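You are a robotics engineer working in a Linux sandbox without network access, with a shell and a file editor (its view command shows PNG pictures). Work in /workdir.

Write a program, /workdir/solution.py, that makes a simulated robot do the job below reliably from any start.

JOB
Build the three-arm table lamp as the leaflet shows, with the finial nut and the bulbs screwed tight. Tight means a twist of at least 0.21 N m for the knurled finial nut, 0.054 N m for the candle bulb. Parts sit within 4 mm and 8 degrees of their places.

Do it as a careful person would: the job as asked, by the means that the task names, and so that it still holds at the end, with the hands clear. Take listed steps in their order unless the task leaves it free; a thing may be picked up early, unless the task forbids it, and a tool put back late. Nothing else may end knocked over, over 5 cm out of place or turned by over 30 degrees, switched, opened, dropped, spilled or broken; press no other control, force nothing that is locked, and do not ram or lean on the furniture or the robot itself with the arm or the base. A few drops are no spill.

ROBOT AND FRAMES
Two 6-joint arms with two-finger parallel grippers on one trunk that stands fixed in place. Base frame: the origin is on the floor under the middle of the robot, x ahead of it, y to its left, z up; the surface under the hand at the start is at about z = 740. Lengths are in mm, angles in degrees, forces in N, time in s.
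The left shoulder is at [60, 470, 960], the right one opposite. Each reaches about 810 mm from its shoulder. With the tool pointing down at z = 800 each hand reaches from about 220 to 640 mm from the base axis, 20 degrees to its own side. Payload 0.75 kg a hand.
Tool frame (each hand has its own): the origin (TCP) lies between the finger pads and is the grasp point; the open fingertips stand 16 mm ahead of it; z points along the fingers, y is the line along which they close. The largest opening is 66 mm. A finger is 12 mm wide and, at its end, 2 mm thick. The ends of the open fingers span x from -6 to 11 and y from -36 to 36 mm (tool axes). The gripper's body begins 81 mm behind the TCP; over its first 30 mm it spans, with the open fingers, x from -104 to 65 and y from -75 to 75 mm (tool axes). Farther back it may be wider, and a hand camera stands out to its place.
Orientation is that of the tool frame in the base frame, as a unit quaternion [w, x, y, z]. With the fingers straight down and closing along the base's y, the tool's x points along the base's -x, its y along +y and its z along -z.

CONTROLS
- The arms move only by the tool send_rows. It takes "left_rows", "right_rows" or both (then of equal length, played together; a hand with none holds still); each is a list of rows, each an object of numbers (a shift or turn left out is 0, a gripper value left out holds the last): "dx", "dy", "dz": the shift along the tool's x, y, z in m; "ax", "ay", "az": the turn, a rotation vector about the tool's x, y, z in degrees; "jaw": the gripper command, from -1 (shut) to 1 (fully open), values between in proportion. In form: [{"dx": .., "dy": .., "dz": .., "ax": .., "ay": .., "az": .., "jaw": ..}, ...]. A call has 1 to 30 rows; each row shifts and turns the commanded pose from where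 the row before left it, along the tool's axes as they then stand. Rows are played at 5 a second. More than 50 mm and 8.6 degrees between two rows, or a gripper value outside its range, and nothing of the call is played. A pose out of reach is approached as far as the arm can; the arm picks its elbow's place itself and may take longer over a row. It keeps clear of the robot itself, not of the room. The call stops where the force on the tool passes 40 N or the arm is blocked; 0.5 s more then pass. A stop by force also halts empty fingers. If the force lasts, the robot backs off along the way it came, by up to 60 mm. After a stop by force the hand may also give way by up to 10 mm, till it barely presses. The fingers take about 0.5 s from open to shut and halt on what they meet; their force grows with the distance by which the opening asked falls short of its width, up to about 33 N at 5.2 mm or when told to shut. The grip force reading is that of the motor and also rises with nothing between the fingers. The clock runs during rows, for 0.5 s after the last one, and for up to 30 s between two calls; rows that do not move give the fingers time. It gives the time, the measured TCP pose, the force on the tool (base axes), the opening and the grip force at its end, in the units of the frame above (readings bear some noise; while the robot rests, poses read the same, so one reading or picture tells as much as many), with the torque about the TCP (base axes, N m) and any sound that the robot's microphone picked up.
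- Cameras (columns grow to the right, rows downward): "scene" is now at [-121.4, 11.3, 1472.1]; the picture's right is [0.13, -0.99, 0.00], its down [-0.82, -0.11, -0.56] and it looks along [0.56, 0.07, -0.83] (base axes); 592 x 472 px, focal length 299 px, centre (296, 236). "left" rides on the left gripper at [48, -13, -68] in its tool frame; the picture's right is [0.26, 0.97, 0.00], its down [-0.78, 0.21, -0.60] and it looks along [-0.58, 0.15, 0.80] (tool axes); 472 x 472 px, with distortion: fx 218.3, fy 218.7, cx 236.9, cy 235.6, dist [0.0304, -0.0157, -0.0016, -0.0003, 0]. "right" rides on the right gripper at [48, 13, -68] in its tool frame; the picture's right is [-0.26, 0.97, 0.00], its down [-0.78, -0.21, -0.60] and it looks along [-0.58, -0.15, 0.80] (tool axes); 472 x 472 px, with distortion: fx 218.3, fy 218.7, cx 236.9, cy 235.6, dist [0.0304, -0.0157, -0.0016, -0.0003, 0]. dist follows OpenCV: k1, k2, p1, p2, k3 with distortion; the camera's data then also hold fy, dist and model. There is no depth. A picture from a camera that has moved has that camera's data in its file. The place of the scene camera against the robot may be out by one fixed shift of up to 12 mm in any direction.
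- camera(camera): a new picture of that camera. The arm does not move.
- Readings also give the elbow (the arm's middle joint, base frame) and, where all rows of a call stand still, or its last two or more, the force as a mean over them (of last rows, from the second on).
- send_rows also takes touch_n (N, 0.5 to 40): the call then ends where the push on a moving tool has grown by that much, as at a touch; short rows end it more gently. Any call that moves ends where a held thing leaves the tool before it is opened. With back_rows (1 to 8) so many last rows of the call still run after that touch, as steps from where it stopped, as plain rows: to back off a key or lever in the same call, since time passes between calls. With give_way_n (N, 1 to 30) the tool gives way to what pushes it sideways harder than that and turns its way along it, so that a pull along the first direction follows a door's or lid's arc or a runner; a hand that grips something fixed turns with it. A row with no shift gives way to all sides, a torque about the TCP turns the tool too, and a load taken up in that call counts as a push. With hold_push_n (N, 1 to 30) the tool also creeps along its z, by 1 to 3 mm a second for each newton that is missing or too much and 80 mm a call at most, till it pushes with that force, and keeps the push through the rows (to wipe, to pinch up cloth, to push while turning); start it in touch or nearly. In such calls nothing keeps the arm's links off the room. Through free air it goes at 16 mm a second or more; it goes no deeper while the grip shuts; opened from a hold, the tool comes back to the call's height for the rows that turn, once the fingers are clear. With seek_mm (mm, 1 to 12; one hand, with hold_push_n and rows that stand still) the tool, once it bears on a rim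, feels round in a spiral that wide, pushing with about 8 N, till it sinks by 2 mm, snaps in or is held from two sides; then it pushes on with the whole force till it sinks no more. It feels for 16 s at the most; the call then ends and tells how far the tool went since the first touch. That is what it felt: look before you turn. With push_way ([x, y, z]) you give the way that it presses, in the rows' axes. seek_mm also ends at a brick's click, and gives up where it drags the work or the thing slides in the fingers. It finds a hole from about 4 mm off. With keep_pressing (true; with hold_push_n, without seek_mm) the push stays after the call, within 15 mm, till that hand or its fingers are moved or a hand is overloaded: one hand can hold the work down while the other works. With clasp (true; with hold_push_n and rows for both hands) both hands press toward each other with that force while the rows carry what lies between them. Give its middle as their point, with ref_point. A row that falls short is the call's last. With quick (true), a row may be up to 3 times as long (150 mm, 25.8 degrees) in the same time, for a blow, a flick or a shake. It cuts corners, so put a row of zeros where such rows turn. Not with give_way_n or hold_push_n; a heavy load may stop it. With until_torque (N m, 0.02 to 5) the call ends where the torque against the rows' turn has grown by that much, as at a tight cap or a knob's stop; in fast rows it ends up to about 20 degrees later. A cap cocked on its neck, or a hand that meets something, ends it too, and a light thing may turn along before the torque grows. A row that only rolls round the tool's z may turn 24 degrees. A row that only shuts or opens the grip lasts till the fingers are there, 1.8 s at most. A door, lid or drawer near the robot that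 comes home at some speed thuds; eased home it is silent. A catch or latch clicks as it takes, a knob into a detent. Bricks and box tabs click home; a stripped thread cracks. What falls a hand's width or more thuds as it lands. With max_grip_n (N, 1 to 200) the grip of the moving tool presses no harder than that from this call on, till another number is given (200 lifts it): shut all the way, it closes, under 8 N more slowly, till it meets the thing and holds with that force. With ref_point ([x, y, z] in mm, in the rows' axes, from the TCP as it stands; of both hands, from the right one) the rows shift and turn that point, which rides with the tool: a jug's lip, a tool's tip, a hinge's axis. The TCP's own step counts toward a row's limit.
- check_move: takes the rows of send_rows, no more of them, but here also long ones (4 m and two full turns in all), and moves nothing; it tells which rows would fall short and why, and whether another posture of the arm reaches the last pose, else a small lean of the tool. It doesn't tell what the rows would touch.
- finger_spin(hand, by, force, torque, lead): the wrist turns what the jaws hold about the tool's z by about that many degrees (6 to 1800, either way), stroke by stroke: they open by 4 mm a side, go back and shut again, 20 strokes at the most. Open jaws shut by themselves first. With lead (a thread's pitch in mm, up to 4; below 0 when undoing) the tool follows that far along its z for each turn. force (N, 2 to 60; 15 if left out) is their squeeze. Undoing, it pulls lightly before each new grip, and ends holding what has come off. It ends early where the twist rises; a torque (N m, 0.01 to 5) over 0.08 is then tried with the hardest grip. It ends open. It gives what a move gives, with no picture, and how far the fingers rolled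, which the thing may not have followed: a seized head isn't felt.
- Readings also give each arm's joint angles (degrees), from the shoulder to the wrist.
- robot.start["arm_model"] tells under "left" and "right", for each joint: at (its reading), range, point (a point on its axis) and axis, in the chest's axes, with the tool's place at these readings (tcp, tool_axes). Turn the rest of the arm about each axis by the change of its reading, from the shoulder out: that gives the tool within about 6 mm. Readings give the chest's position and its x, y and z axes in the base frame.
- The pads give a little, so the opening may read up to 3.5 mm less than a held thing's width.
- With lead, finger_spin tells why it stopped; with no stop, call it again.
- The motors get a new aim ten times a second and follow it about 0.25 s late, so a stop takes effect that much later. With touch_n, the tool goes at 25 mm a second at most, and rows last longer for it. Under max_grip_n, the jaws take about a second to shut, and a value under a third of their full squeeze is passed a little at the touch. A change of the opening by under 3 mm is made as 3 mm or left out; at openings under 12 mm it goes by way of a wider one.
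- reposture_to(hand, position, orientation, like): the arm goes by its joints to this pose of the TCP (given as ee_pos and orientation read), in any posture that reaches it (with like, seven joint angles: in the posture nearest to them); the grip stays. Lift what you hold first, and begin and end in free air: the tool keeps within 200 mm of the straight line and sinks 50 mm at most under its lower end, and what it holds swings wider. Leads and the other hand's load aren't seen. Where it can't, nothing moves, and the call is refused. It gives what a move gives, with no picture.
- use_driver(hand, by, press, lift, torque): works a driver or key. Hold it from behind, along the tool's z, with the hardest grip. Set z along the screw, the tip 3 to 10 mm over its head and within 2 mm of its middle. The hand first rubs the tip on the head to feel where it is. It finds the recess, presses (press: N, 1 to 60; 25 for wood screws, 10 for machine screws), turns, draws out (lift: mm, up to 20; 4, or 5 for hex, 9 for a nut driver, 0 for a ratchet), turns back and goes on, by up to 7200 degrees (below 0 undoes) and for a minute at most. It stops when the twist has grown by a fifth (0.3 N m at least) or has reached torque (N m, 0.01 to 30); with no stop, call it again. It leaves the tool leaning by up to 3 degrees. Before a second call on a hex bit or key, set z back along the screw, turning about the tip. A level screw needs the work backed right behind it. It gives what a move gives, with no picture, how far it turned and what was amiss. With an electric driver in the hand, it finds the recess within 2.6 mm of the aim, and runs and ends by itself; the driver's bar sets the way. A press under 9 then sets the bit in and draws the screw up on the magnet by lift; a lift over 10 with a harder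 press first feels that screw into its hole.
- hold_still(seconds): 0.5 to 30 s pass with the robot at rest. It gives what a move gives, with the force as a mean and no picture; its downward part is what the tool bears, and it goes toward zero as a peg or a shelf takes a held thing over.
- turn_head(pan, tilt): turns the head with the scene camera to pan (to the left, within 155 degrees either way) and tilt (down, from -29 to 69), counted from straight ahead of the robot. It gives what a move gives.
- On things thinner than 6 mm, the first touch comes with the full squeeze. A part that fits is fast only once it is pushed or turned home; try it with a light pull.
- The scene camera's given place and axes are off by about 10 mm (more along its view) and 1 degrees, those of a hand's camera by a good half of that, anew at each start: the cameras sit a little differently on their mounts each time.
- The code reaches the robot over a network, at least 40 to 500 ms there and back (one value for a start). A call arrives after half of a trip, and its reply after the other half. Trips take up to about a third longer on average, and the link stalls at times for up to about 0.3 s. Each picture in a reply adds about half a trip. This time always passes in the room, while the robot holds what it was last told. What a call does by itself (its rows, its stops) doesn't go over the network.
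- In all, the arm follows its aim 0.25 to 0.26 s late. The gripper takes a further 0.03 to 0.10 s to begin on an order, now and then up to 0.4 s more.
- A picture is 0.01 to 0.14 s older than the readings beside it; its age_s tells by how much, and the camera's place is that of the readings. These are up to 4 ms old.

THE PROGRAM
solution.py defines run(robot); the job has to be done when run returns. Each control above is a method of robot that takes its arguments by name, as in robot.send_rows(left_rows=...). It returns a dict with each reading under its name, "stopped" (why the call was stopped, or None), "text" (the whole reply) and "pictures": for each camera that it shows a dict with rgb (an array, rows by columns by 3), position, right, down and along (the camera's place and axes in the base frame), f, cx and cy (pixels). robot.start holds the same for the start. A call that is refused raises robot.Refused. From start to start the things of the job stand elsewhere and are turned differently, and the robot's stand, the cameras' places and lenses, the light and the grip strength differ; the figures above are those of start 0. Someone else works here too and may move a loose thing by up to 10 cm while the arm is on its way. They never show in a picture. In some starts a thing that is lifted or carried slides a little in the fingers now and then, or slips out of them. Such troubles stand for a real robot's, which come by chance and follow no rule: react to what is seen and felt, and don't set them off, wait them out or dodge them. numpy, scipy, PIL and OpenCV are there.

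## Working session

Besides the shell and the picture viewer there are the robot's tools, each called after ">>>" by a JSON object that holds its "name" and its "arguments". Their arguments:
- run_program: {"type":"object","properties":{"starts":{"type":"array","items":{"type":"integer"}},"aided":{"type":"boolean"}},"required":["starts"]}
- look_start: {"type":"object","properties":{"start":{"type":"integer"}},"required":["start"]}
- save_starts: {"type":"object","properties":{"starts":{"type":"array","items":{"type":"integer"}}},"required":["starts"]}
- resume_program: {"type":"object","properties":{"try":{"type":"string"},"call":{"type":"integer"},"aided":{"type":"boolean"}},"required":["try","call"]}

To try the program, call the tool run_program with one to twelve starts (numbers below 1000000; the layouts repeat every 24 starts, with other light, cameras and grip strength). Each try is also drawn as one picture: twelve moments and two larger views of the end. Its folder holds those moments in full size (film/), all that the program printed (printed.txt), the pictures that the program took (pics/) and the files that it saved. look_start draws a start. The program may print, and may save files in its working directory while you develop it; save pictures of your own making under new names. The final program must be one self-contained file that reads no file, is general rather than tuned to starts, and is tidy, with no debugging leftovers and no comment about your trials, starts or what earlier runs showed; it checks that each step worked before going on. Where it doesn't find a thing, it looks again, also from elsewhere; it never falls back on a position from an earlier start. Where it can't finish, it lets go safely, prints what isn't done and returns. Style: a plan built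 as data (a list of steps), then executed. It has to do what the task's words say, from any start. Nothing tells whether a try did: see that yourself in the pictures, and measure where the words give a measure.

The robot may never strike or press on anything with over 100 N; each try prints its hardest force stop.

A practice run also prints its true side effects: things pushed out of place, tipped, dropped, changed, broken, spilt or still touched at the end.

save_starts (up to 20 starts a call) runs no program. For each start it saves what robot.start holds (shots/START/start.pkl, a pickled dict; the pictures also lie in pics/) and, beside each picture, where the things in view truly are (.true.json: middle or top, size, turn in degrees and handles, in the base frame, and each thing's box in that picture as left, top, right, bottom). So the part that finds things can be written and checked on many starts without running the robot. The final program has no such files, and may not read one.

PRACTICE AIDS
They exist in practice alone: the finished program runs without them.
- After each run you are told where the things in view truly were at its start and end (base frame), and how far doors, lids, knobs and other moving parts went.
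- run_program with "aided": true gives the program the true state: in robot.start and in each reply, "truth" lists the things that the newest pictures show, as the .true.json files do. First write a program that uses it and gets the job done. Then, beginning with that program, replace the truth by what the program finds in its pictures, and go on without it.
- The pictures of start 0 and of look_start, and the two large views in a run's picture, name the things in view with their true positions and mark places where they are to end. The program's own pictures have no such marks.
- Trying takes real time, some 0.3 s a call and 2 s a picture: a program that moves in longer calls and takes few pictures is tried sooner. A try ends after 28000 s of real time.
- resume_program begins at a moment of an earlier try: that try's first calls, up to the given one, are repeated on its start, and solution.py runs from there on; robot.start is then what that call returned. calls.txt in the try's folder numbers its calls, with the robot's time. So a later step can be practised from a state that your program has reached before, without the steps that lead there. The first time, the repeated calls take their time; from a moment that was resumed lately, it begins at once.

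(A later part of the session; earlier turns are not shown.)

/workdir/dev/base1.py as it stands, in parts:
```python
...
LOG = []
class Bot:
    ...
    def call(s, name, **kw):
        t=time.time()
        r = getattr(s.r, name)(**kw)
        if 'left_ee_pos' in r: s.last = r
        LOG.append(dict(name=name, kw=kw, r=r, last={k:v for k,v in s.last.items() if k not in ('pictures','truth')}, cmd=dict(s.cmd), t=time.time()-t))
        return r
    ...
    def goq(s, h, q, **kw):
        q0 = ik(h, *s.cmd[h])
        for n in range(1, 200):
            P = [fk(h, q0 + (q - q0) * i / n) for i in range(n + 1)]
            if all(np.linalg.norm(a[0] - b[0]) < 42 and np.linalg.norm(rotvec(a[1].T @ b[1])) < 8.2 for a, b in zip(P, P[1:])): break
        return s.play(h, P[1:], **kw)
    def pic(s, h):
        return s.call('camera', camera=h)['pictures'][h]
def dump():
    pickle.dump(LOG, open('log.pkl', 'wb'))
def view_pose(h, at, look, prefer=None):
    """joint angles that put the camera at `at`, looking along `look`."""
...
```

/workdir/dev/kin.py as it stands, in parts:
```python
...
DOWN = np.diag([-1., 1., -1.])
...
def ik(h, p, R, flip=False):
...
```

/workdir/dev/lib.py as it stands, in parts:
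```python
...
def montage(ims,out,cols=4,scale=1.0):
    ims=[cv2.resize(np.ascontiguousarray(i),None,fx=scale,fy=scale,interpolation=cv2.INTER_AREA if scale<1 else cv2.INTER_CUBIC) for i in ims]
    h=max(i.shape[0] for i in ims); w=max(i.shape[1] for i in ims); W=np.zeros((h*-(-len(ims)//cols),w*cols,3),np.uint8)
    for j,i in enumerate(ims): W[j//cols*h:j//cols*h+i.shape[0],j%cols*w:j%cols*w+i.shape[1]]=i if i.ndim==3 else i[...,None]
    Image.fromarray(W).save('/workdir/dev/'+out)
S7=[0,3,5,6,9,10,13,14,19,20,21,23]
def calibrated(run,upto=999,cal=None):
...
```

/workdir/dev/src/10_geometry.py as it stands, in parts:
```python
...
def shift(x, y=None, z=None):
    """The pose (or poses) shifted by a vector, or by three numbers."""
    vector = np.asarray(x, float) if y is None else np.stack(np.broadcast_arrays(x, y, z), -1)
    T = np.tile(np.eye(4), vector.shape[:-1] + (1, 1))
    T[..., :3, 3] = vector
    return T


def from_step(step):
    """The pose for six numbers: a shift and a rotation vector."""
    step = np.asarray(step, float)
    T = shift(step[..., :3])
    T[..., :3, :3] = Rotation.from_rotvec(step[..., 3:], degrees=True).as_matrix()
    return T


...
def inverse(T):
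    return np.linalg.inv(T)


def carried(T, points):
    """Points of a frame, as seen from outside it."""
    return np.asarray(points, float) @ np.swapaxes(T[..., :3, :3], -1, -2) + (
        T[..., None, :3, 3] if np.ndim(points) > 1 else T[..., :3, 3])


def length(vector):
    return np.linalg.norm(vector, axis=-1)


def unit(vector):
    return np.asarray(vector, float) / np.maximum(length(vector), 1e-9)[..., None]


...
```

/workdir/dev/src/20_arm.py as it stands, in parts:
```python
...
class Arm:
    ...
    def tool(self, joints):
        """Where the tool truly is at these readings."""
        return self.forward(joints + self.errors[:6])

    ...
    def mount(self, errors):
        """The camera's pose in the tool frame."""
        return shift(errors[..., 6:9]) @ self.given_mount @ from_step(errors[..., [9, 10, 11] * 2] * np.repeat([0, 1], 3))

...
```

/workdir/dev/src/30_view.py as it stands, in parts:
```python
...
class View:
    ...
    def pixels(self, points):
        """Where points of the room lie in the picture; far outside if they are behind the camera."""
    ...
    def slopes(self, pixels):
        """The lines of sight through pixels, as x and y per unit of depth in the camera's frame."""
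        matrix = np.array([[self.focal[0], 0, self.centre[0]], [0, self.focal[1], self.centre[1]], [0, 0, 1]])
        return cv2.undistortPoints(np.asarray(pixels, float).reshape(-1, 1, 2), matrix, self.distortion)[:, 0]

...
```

View /workdir/dev/a.png

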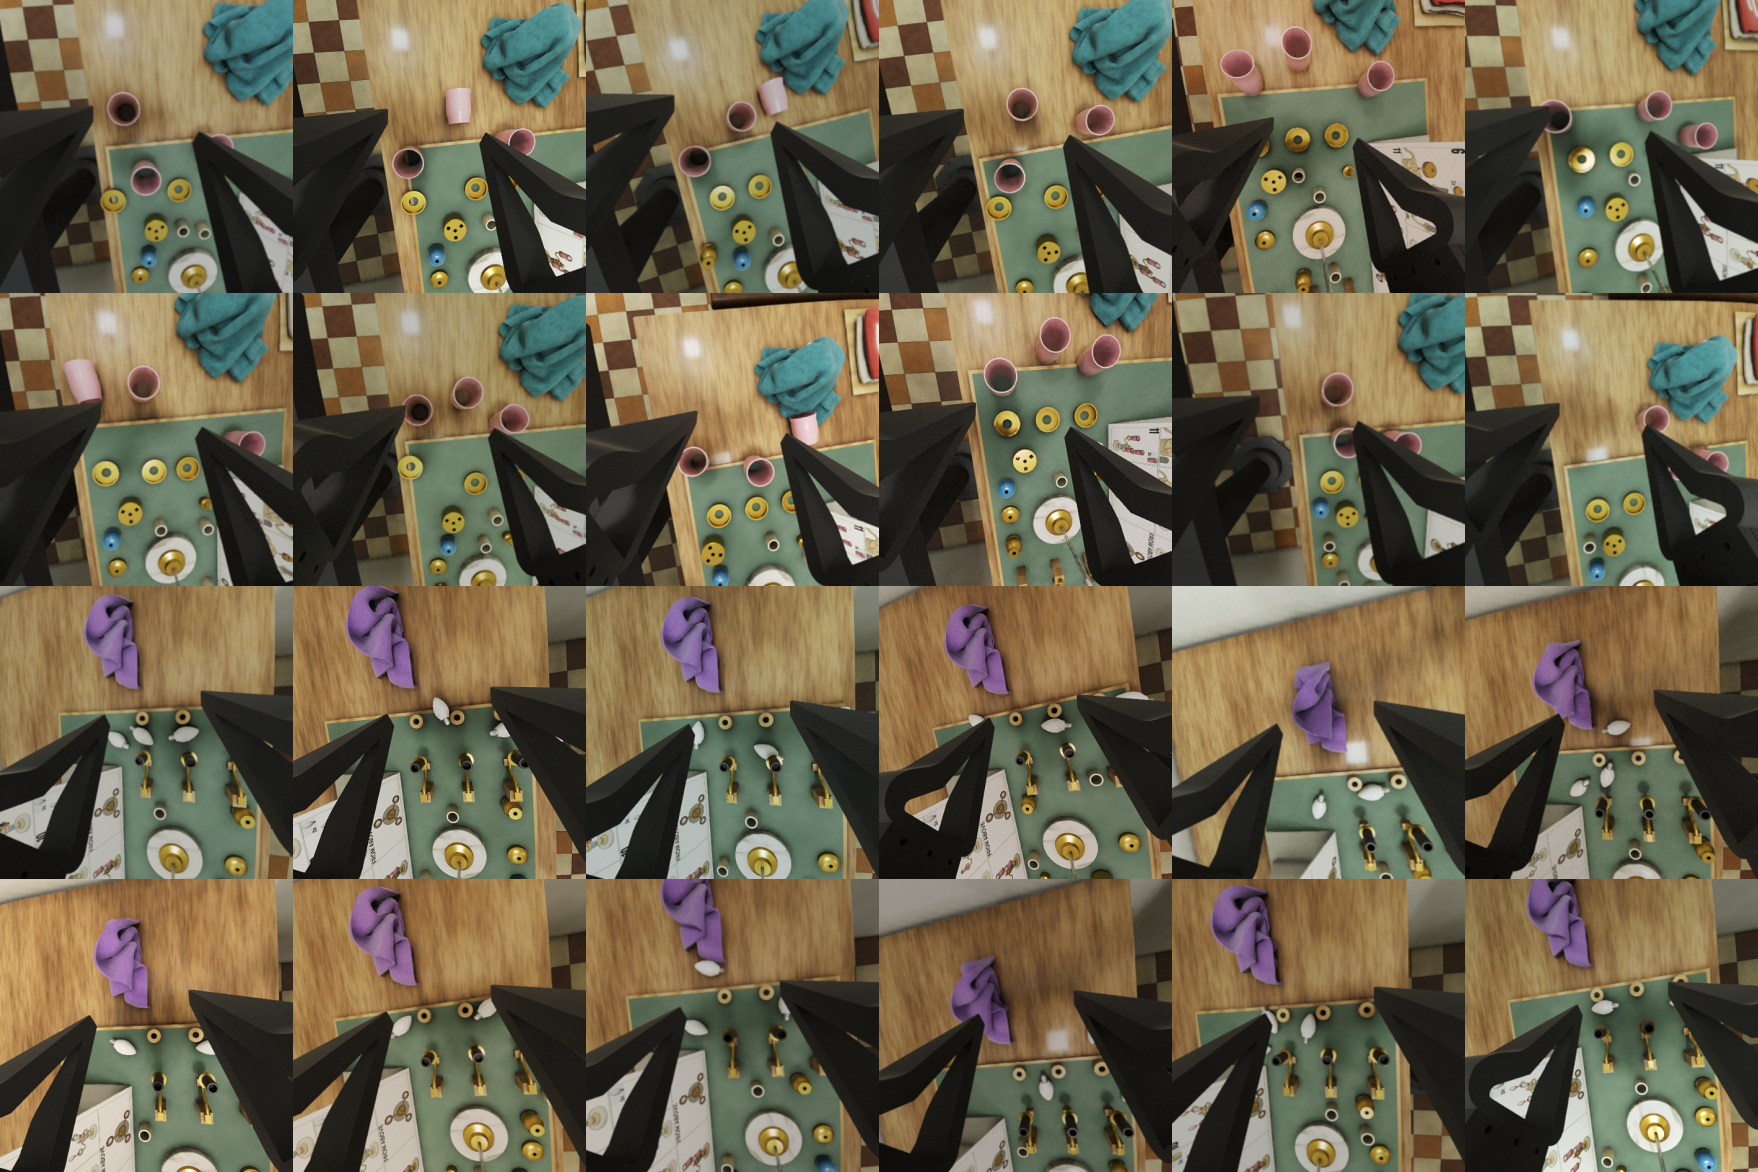

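```bash
cd /workdir/dev; cat > t12.py <<'E'
def goto(b,h,at,look,tgt=None):
    v=view_pose(h,at,look if tgt is None else np.array(tgt)-at)
    if v is None: print('no pose',at); return False
    print(h,at,v[1].round(),round(v[2]))
    if b: b.goq(h,v[1],quiet=True); b.call('hold_still',seconds=.6); b.pic(h)
    return True
def run(robot):
    b=Bot(robot) if robot else None
    if b: LOG.append(dict(name='start',kw={},r=robot.start))
    q=ik('left',np.array([340,50,1000.]),DOWN)
    if b: b.goq('left',ik('left',np.array([340,200,1000.]),DOWN),quiet=True)
    goto(b,'right',np.array([340,-150,1035.]),[0,1,0])
    if b:
      for yaw,jaw in ((0,1),(45,1),(90,1),(135,1),(180,1),(90,-1),(0,-1),(-45,0),(-90,0)):
        qq=q.copy(); qq[5]-=yaw
        b.goq('left',qq,quiet=True,jaw=jaw); b.call('hold_still',seconds=1); b.pic('right'); b.pic('left')
      b.goq('left',ik('left',np.array([340,300,1000.]),DOWN),quiet=True,jaw=1)
    for at,tgt in (([380,-420,960],[450,-330,780]),([440,-470,900],[480,-380,765]),([500,-400,930],[540,-370,765]),([330,-400,900],[385,-290,800]),([280,-330,890],[385,-270,800]),([270,-240,890],[385,-250,800]),([330,-190,900],[385,-240,800]),([420,-290,970],[385,-270,800]),([400,-330,960],[385,-290,830])):
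        goto(b,'right',np.array(at,float),None,tgt)
    if b: dump()
if __name__=='__main__': run(None)
E
cat kin.py base1.py t12.py > /tmp/x.py; python3 /tmp/x.py; grep -v "^if __name__" /tmp/x.py > ../solution.py
```

```text
right [ 340. -150. 1035.] [ 39.   9. 100.  59.  54. -90.] 1024
right [ 380. -420.  960.] [ 15.  10. 111.  -3.  62. -50.] 872
right [ 440. -470.  900.] [  7.  22. 106.  -1.  52. -74.] 815
right [ 500. -400.  930.] [ 17.  39.  74. -16.  81. -46.] 834
right [ 330. -400.  900.] [ 16.   5. 130.  20.  39. -74.] 831
right [ 280. -330.  890.] [ 31.   3. 136.   5.  24. -15.] 823
right [ 270. -240.  890.] [ 45.   9. 127. -19.  34.  52.] 821
right [ 330. -190.  900.] [ 39.  21. 108.  -0.  53.  65.] 815
right [ 420. -290.  970.] [  9.  15. 117.  53.  58.  65.] 875
right [ 400. -330.  960.] [ 37.   9. 118. -25.  51. -89.] 865
```

```bash
cd /workdir/dev; sed -i 's/\[330,-400,900\]/[320,-410,915]/; s/\[280,-330,890\]/[265,-335,905]/; s/\[270,-240,890\]/[260,-240,900]/; s/\[330,-190,900\]/[325,-180,915]/; s/\[440,-470,900\]/[440,-480,910]/; s/print(h,at,v\[1\].round(),round(v\[2\]))/p,R=fk(h,v[1]); print(h,at,v[1].round(),round(v[2]),(p+R@[0,36,16]).round(),(p+R@[0,-36,16]).round())/' t12.py;  cat kin.py base1.py t12.py > /tmp/x.py; python3 /tmp/x.py; grep -v "^if __name__" /tmp/x.py > ../solution.py
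```

```text
right [ 340. -150. 1035.] [ 39.   9. 100.  59.  54. -90.] 1024 [ 303.  -58. 1024.] [ 374.  -47. 1026.]
right [ 380. -420.  960.] [ 15.  10. 111.  -3.  62. -50.] 872 [ 374. -372.  873.] [ 440. -400.  872.]
right [ 440. -480.  910.] [  5.  20. 106.  -0.  53. -78.] 826 [ 423. -430.  826.] [ 494. -439.  826.]
right [ 500. -400.  930.] [ 17.  39.  74. -16.  81. -46.] 834 [ 484. -377.  835.] [ 550. -405.  834.]
right [ 320. -410.  915.] [ 14.   1. 132.  18.  41. -71.] 844 [ 317. -340.  845.] [ 386. -361.  844.]
right [ 265. -335.  905.] [ 31.  -2. 138.   3.  28. -12.] 837 [ 304. -274.  837.] [ 350. -329.  838.]
right [ 260. -240.  900.] [ 46.   7. 128. -18.  36.  52.] 831 [ 324. -210.  831.] [ 334. -281.  832.]
right [ 325. -180.  915.] [ 40.  19. 107.   0.  55.  69.] 830 [ 376. -184.  830.] [ 342. -247.  832.]
right [ 420. -290.  970.] [  9.  15. 117.  53.  58.  65.] 875 [ 438. -268.  875.] [ 366. -270.  878.]
right [ 400. -330.  960.] [ 37.   9. 118. -25.  51. -89.] 865 [ 373. -337.  865.] [ 418. -281.  865.]
```

>>> {"name": "run_program", "arguments": {"starts": [0], "aided": true}}

```text
start 0: the program ran to its end; ended at 115 s after 68 calls; force stops 0; side effects: none; picture: runs/008_start0/film.png
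truly, at the start (base frame, mm): lamp foot middle [513.0, -50.0, 829.0], turned -90.0 degrees; brass stem middle [365.0, -169.0, 767.0], turned 66.0 degrees; china bead middle [400.0, 21.0, 764.0], turned -114.0 degrees; lamp hub middle [423.0, 100.0, 762.0], turned -90.0 degrees; hub cover middle [373.0, -42.0, 756.0], turned -90.0 degrees; lamp arm middle [383.0, -262.0, 800.0], turned -90.0 degrees; drip pan middle [329.0, 180.0, 755.0], turned 77.0 degrees; candle sleeve middle [541.0, 77.0, 763.0], turned 12.0 degrees; tulip shade middle [408.0, 246.0, 783.0], turned 79.0 degrees; lamp arm middle [478.0, -262.0, 800.0], turned -90.0 degrees; drip pan middle [488.0, 188.0, 755.0], turned -90.0 degrees; candle sleeve middle [488.0, 91.0, 763.0], turned 56.0 degrees; tulip shade middle [380.0, 382.0, 774.0], turned -44.0 degrees; lamp arm middle [573.0, -262.0, 800.0], turned -90.0 degrees; drip pan middle [583.0, 188.0, 755.0], turned -90.0 degrees; candle sleeve middle [543.0, -159.0, 763.0], turned -45.0 degrees
truly, at the end (base frame, mm): lamp foot middle [513.0, -50.0, 829.0], turned -90.0 degrees; brass stem middle [365.0, -169.0, 767.0], turned 66.0 degrees; china bead middle [400.0, 21.0, 764.0], turned -114.0 degrees; lamp hub middle [423.0, 100.0, 762.0], turned -90.0 degrees; hub cover middle [373.0, -42.0, 756.0], turned -90.0 degrees; lamp arm middle [383.0, -262.0, 800.0], turned -90.0 degrees; drip pan middle [329.0, 180.0, 755.0], turned 77.0 degrees; candle sleeve middle [541.0, 77.0, 763.0], turned 12.0 degrees; tulip shade middle [408.0, 246.0, 783.0], turned 79.0 degrees; lamp arm middle [478.0, -262.0, 800.0], turned -90.0 degrees; drip pan middle [488.0, 188.0, 755.0], turned -90.0 degrees; candle sleeve middle [488.0, 91.0, 763.0], turned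 56.0 degrees; tulip shade middle [380.0, 382.0, 774.0], turned -44.0 degrees; lamp arm middle [573.0, -262.0, 800.0], turned -90.0 degrees; drip pan middle [583.0, 188.0, 755.0], turned -90.0 degrees; candle sleeve middle [543.0, -159.0, 763.0], turned -45.0 degrees
right [ 340. -150. 1035.] [ 39.   9. 100.  59.  54. -90.] 1024 [ 303.  -58. 1024.] [ 374.  -47. 1026.]
right [ 380. -420.  960.] [ 15.  10. 111.  -3.  62. -50.] 872 [ 374. -372.  873.] [ 440. -400.  872.]
right [ 440. -480.  910.] [  5.  20. 106.  -0.  53. -78.] 826 [ 423. -430.  826.] [ 494. -439.  826.]
right [ 500. -400.  930.] [ 17.  39.  74. -16.  81. -46.] 834 [ 484. -377.  835.] [ 550. -405.  834.]
right [ 320. -410.  915.] [ 14.   1. 132.  18.  41. -71.] 844 [ 317. -340.  845.] [ 386. -361.  844.]
right [ 265. -335.  905.] [ 31.  -2. 138.   3.  28. -12.] 837 [ 304. -274.  837.] [ 350. -329.  838.]
right [ 260. -240.  900.] [ 46.   7. 128. -18.  36.  52.] 831 [ 324. -210.  831.] [ 334. -281.  832.]
right [ 325. -180.  915.] [ 40.  19. 107.   0.  55.  69.] 830 [ 376. -184.  830.] [ 342. -247.  832.]
right [ 420. -290.  970.] [  9.  15. 117.  53.  58.  65.] 875 [ 438. -268.  875.] [ 366. -270.  878.]
right [ 400. -330.  960.] [ 37.   9. 118. -25.  51. -89.] 865 [ 373. -337.  865.] [ 418. -281.  865.]
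```

```bash
cd /workdir/dev; cat > t13.py <<'E'
from lib import *
arms,V,L,P=calibrated('008_start0',cal='006_start0')
R=[v for v in V if v.arm.side=='right']
print(len(R))
montage([np.clip((v.rgb/255.)**.6*255,0,255).astype(np.uint8) for v in R[1:10]],'a.png',3,1.2)
montage([v.rgb for v in R[10:]],'b.png',3,1.2)
E
python3 t13.py
```

```text
19
```

View /workdir/dev/a.png

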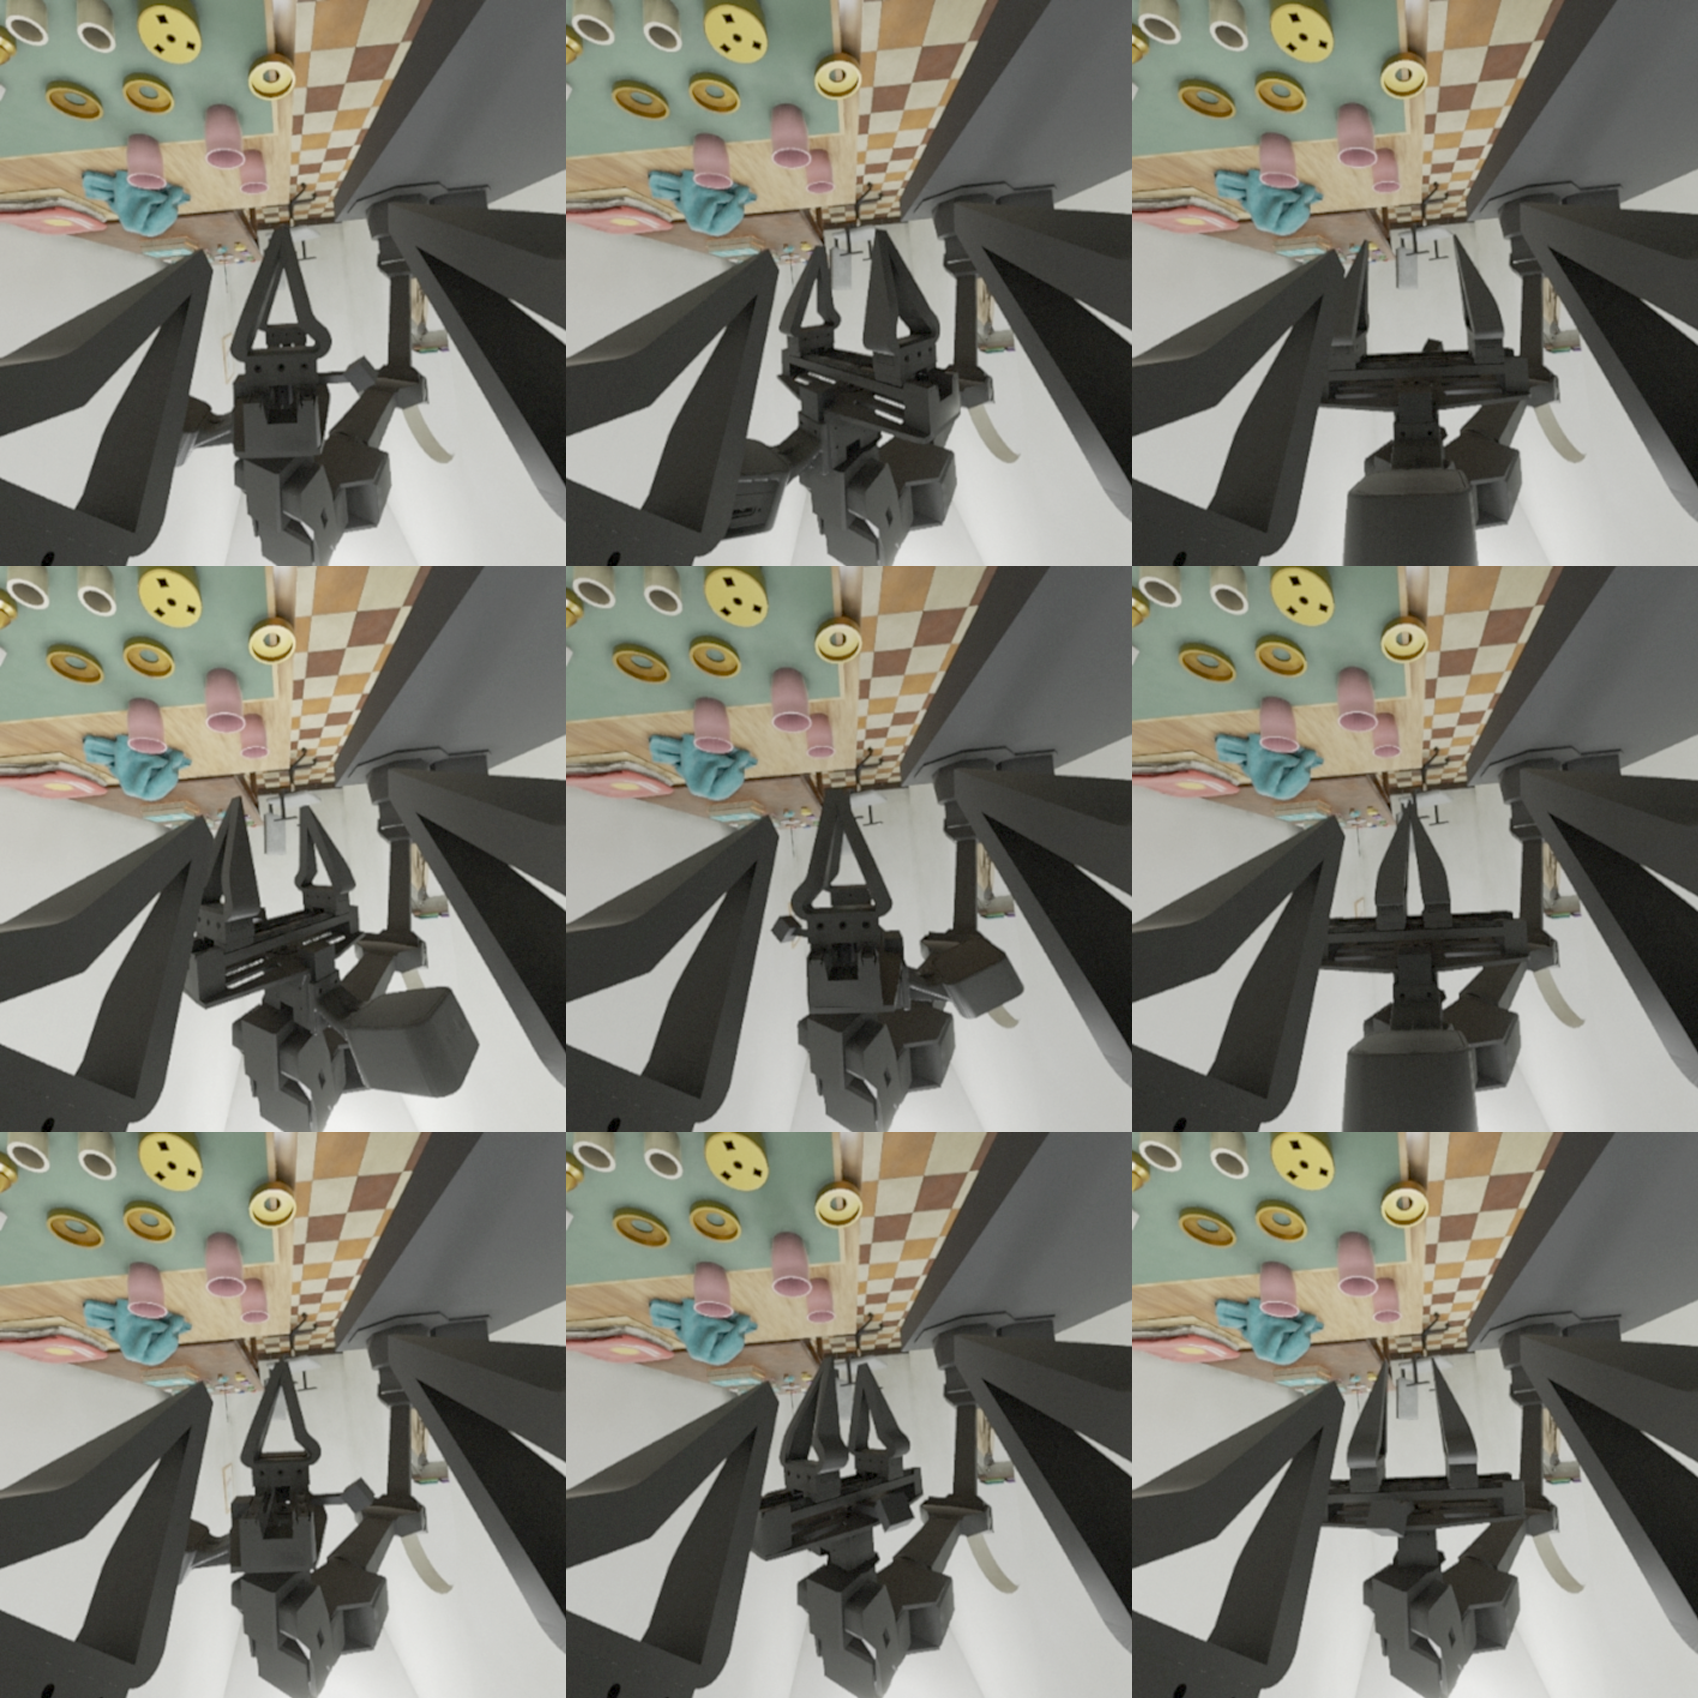

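View /workdir/dev/b.png

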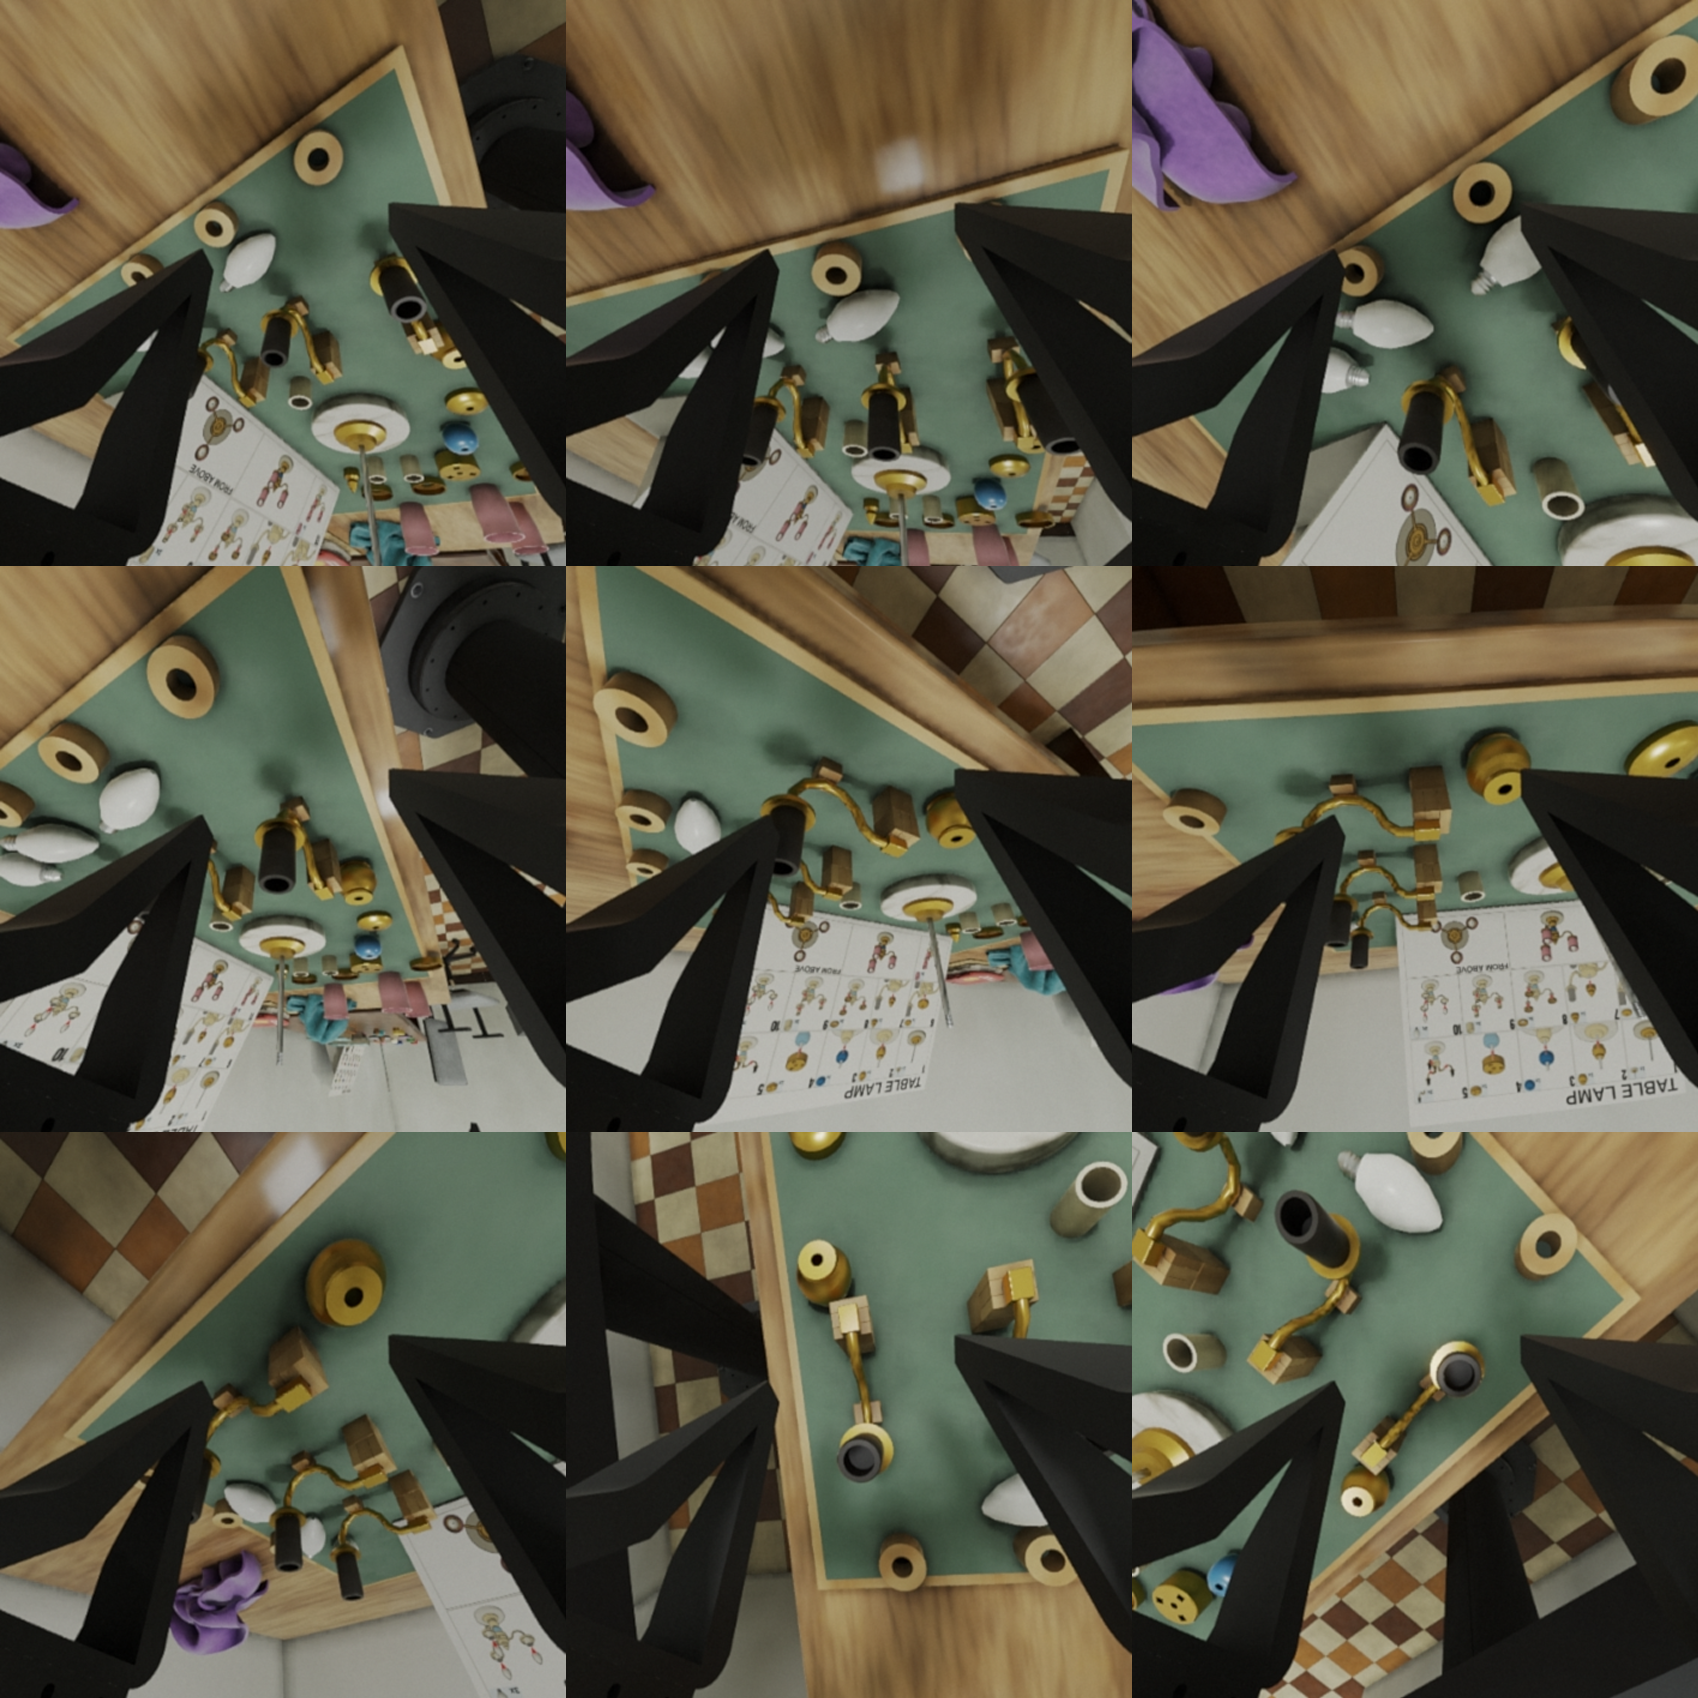

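```bash
cd /workdir/dev; cat >> lib.py <<'E'
def ortho(v,T,ur,vr,s=3,grid=10,gamma=1):
    """picture on the plane of T's x (right) and y (up)"""
    u,w=np.meshgrid(np.arange(ur[0],ur[1],1/s),np.arange(vr[1],vr[0],-1/s))
    px=v.pixels(carried(T,np.stack([u,w,0*u],-1).reshape(-1,3))).reshape(u.shape+(2,)).astype(np.float32)
    im=cv2.remap(np.clip((v.rgb/255.)**gamma*255,0,255).astype(np.uint8),px,None,cv2.INTER_CUBIC)
    if grid:
        ov=im.copy()
        for a in range(int(np.ceil(ur[0]/grid))*grid,int(ur[1]),grid):
            x=int(round((a-ur[0])*s)); cv2.line(ov,(x,0),(x,im.shape[0]),(255,0,0) if a==0 else (0,255,255),1)
        for a in range(int(np.ceil(vr[0]/grid))*grid,int(vr[1]),grid):
            y=int(round((vr[1]-a)*s)); cv2.line(ov,(0,y),(im.shape[1],y),(255,0,0) if a==0 else (0,255,255),1)
        im=cv2.addWeighted(im,.72,ov,.28,0)
        for a in range(int(np.ceil(ur[0]/grid/2))*grid*2,int(ur[1]),grid*2): cv2.putText(im,str(a),(int((a-ur[0])*s)-8,10),0,.35,(255,0,0))
        for a in range(int(np.ceil(vr[0]/grid/2))*grid*2,int(vr[1]),grid*2): cv2.putText(im,str(a),(0,int((vr[1]-a)*s)+3),0,.35,(255,0,0))
    return im
def plane(o,u,w):
    T=shift(o); T[:3,:3]=np.array([u,w,np.cross(u,w)],float).T; return T
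E
cat > t13.py <<'E'
from lib import *
arms,V,L,P=calibrated('008_start0',cal='006_start0')
ims=[]
for k,u,off in ((0,[1,0,0],0),(4,[1,0,0],0),(2,[0,1,0],0),(5,[0,1,0],0),(6,[1,0,0],0),(8,[0,1,0],0)):
    r,l=V[1+2*k],V[2+2*k]; e=carried(inverse(l.tool),r.eye); print(e,l.opening)
    o=[0,np.sign(e[1])*(l.opening/2+3),0] if u[0] else [0,0,0]
    ims.append(ortho(r,l.tool@plane(o,u,[0,0,1]),(-115,95),(-200,30),2.7,gamma=.5))
montage(ims,'a.png',3)
E
python3 t13.py
```

```text
[   6.07 -197.08  -22.14] 66.0
[ -9.07 197.26 -26.46] 66.0
[-197.06   -8.77  -24.85] 66.0
[-197.13   -8.61  -26.99] 0.0
[   7.77 -197.33  -29.23] 0.0
[197.62   7.04 -29.56] 33.0
```

View /workdir/dev/a.png

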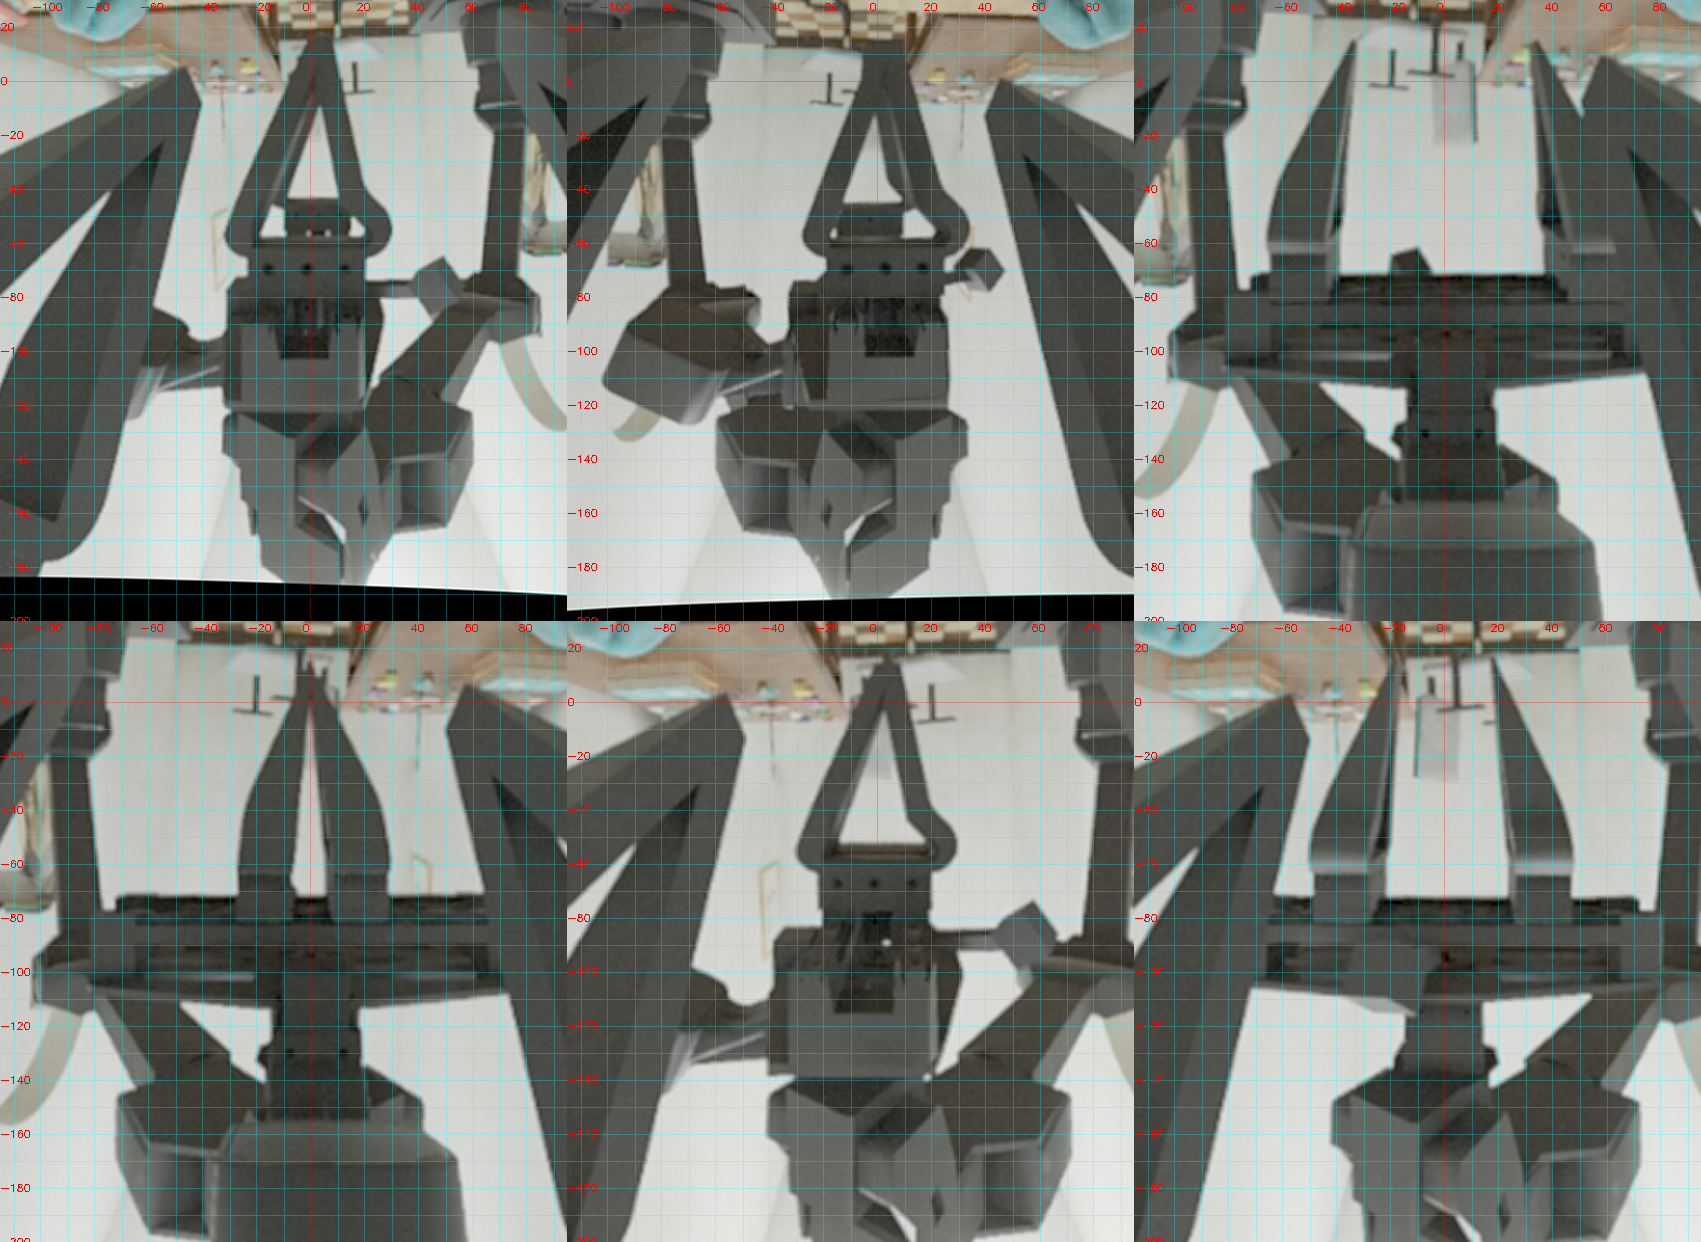

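```bash
cd /workdir/dev; cat > t14.py <<'E'
from lib import *
from scipy.optimize import least_squares
ZS=np.array([16,0,-20,-40,-50,-62.])
def sections(p): return np.c_[ZS,p.reshape(-1,4)]
p0=np.array([[-1.5,8,0,2],[-6,11,1,7],[-14,15,2.5,17],[-22,20,4,24],[-26,28,5,25],[-28,28,6,26]],float).ravel()
def gap(v,S,px,extra=np.zeros(6)):
    """signed distance (mm) of rays to the fingers: min along the ray of max over planes"""
    M=from_step(extra)@v.arm.mount(v.arm.errors); sl=v.slopes(px); d=unit(np.c_[sl,np.ones(len(sl))]@M[:3,:3].T)
    t=np.arange(8,125,.5); P=M[:3,3]+d[:,None]*t[:,None]
    z=P[...,2]; y=abs(P[...,1])-v.opening/2; f=lambda k: np.interp(-z,-S[:,0],S[:,k])
    D=np.max([f(1)-P[...,0],P[...,0]-f(2),f(3)-y,y-f(4),z-S[0,0],S[-1,0]-z],0)
    return (D/t*218).min(1)
data=[]
for s in S7:
    arms,V,L,P=calibrated(f'007_start{s}')
    for v in V[24:]:
        g=v.rgb.astype(float).mean(2); thr=(np.percentile(g,95)+35)/2
        m=(g<thr).astype(np.uint8); n,lab,st,_=cv2.connectedComponentsWithStats(m); m=np.isin(lab,[i for i in range(1,n) if st[i,4]>8000]).astype(np.uint8)
        c=np.vstack([c[:,0] for c in cv2.findContours(m,cv2.RETR_EXTERNAL,cv2.CHAIN_APPROX_NONE)[0]]).astype(float)
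        c=c[(c.min(1)>3)&(c.max(1)<468)]
        keep=abs(gap(v,sections(p0),c))<14; c=c[keep]
        near=length(c-[236,200])<150
        c=np.vstack([c[near][::6],c[~near][::25]])
        if v.opening>10: data.append((v,c))
D=data[::3]+data[1::6]
def res(p): 
    S=sections(p[:-1]); S[0,0]=p[-1]
    return np.r_[np.concatenate([gap(v,S,c)+.5 for v,c in D]),(p[:-1]-p0)*3]
r=least_squares(res,np.r_[p0,16],loss='soft_l1',diff_step=None,max_nfev=8,x_scale=1.0,jac='2-point'); S=sections(r.x[:-1]); S[0,0]=r.x[-1]; print(S,np.median(abs(r.fun)))
for v,c in data[::6]:
    e=least_squares(lambda e:np.r_[gap(v,S,c,e)+.5,e*[.5,.5,.5,2,2,2]],np.zeros(6),loss='soft_l1'); print(v.arm.side,np.percentile(abs(gap(v,S,c)+.5),[50,90]),e.x,np.median(abs(e.fun)))
ims=[]
for v,c in data[::9][:8]:
    u,w=np.meshgrid(np.arange(0,472,4),np.arange(0,472,4)); G=gap(v,S,np.c_[u.ravel(),w.ravel()]).reshape(u.shape); G=cv2.warpAffine(G,np.array([[4,0,0],[0,4,0.]]),(472,472))
    im=np.clip((v.rgb/255)**.6*255,0,255).astype(np.uint8); im[abs(G)<.5]=[255,0,0]; ims.append(im)
montage(ims,'a.png',4,.9)
E
time python3 t14.py
```

```text
[[ 16.27  -1.49   8.38  -0.16   2.08]
 [  0.    -6.33  12.24   0.98   7.54]
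 [-20.   -13.77  15.97   3.1   17.39]
 [-40.   -21.6   20.95   5.4   24.18]
 [-50.   -25.2   28.27   6.17  25.  ]
 [-62.   -27.01  28.    10.29  26.  ]] 0.374868396102077
left [0.88 2.3 ] [-0.02 -0.    1.89 -0.26  0.06  0.56] 0.2033453471518082
left [0.55 0.99] [ 0.12 -0.12 -0.5  -0.19 -0.09  0.4 ] 0.12857471969021556
left [0.67 1.  ] [-0.09  0.41 -0.11 -0.23  0.07 -0.13] 0.20193855168613895
left [0.27 0.64] [ 0.05  0.13  0.38 -0.03  0.07 -0.03] 0.16374529555668393
left [0.19 0.62] [ 0.06  0.17  0.14 -0.15  0.08  0.05] 0.17388973356459614
left [0.42 0.87] [ 0.36  0.15 -0.17 -0.13 -0.1   0.23] 0.13344002048670828
left [0.3  0.74] [-0.19  0.3   0.41 -0.13 -0.01  0.08] 0.15801904869442335
left [0.4  0.88] [ 0.26 -0.04 -0.   -0.09 -0.11 -0.21] 0.177750970070579
left [0.34 0.79] [-0.06  0.14 -0.03 -0.01  0.02 -0.1 ] 0.1740298636762822
left [0.42 1.07] [ 0.22 -0.29  0.38  0.13 -0.02 -0.22] 0.1858893791128277
left [0.31 0.67] [-0.05 -0.19  0.49 -0.01 -0.04  0.02] 0.14794245134967043
left [0.64 1.09] [-0.27  0.33 -0.42 -0.33  0.16 -0.26] 0.16611515352298062
real	0m16.252s
user	0m15.505s
sys	0m1.178s
```

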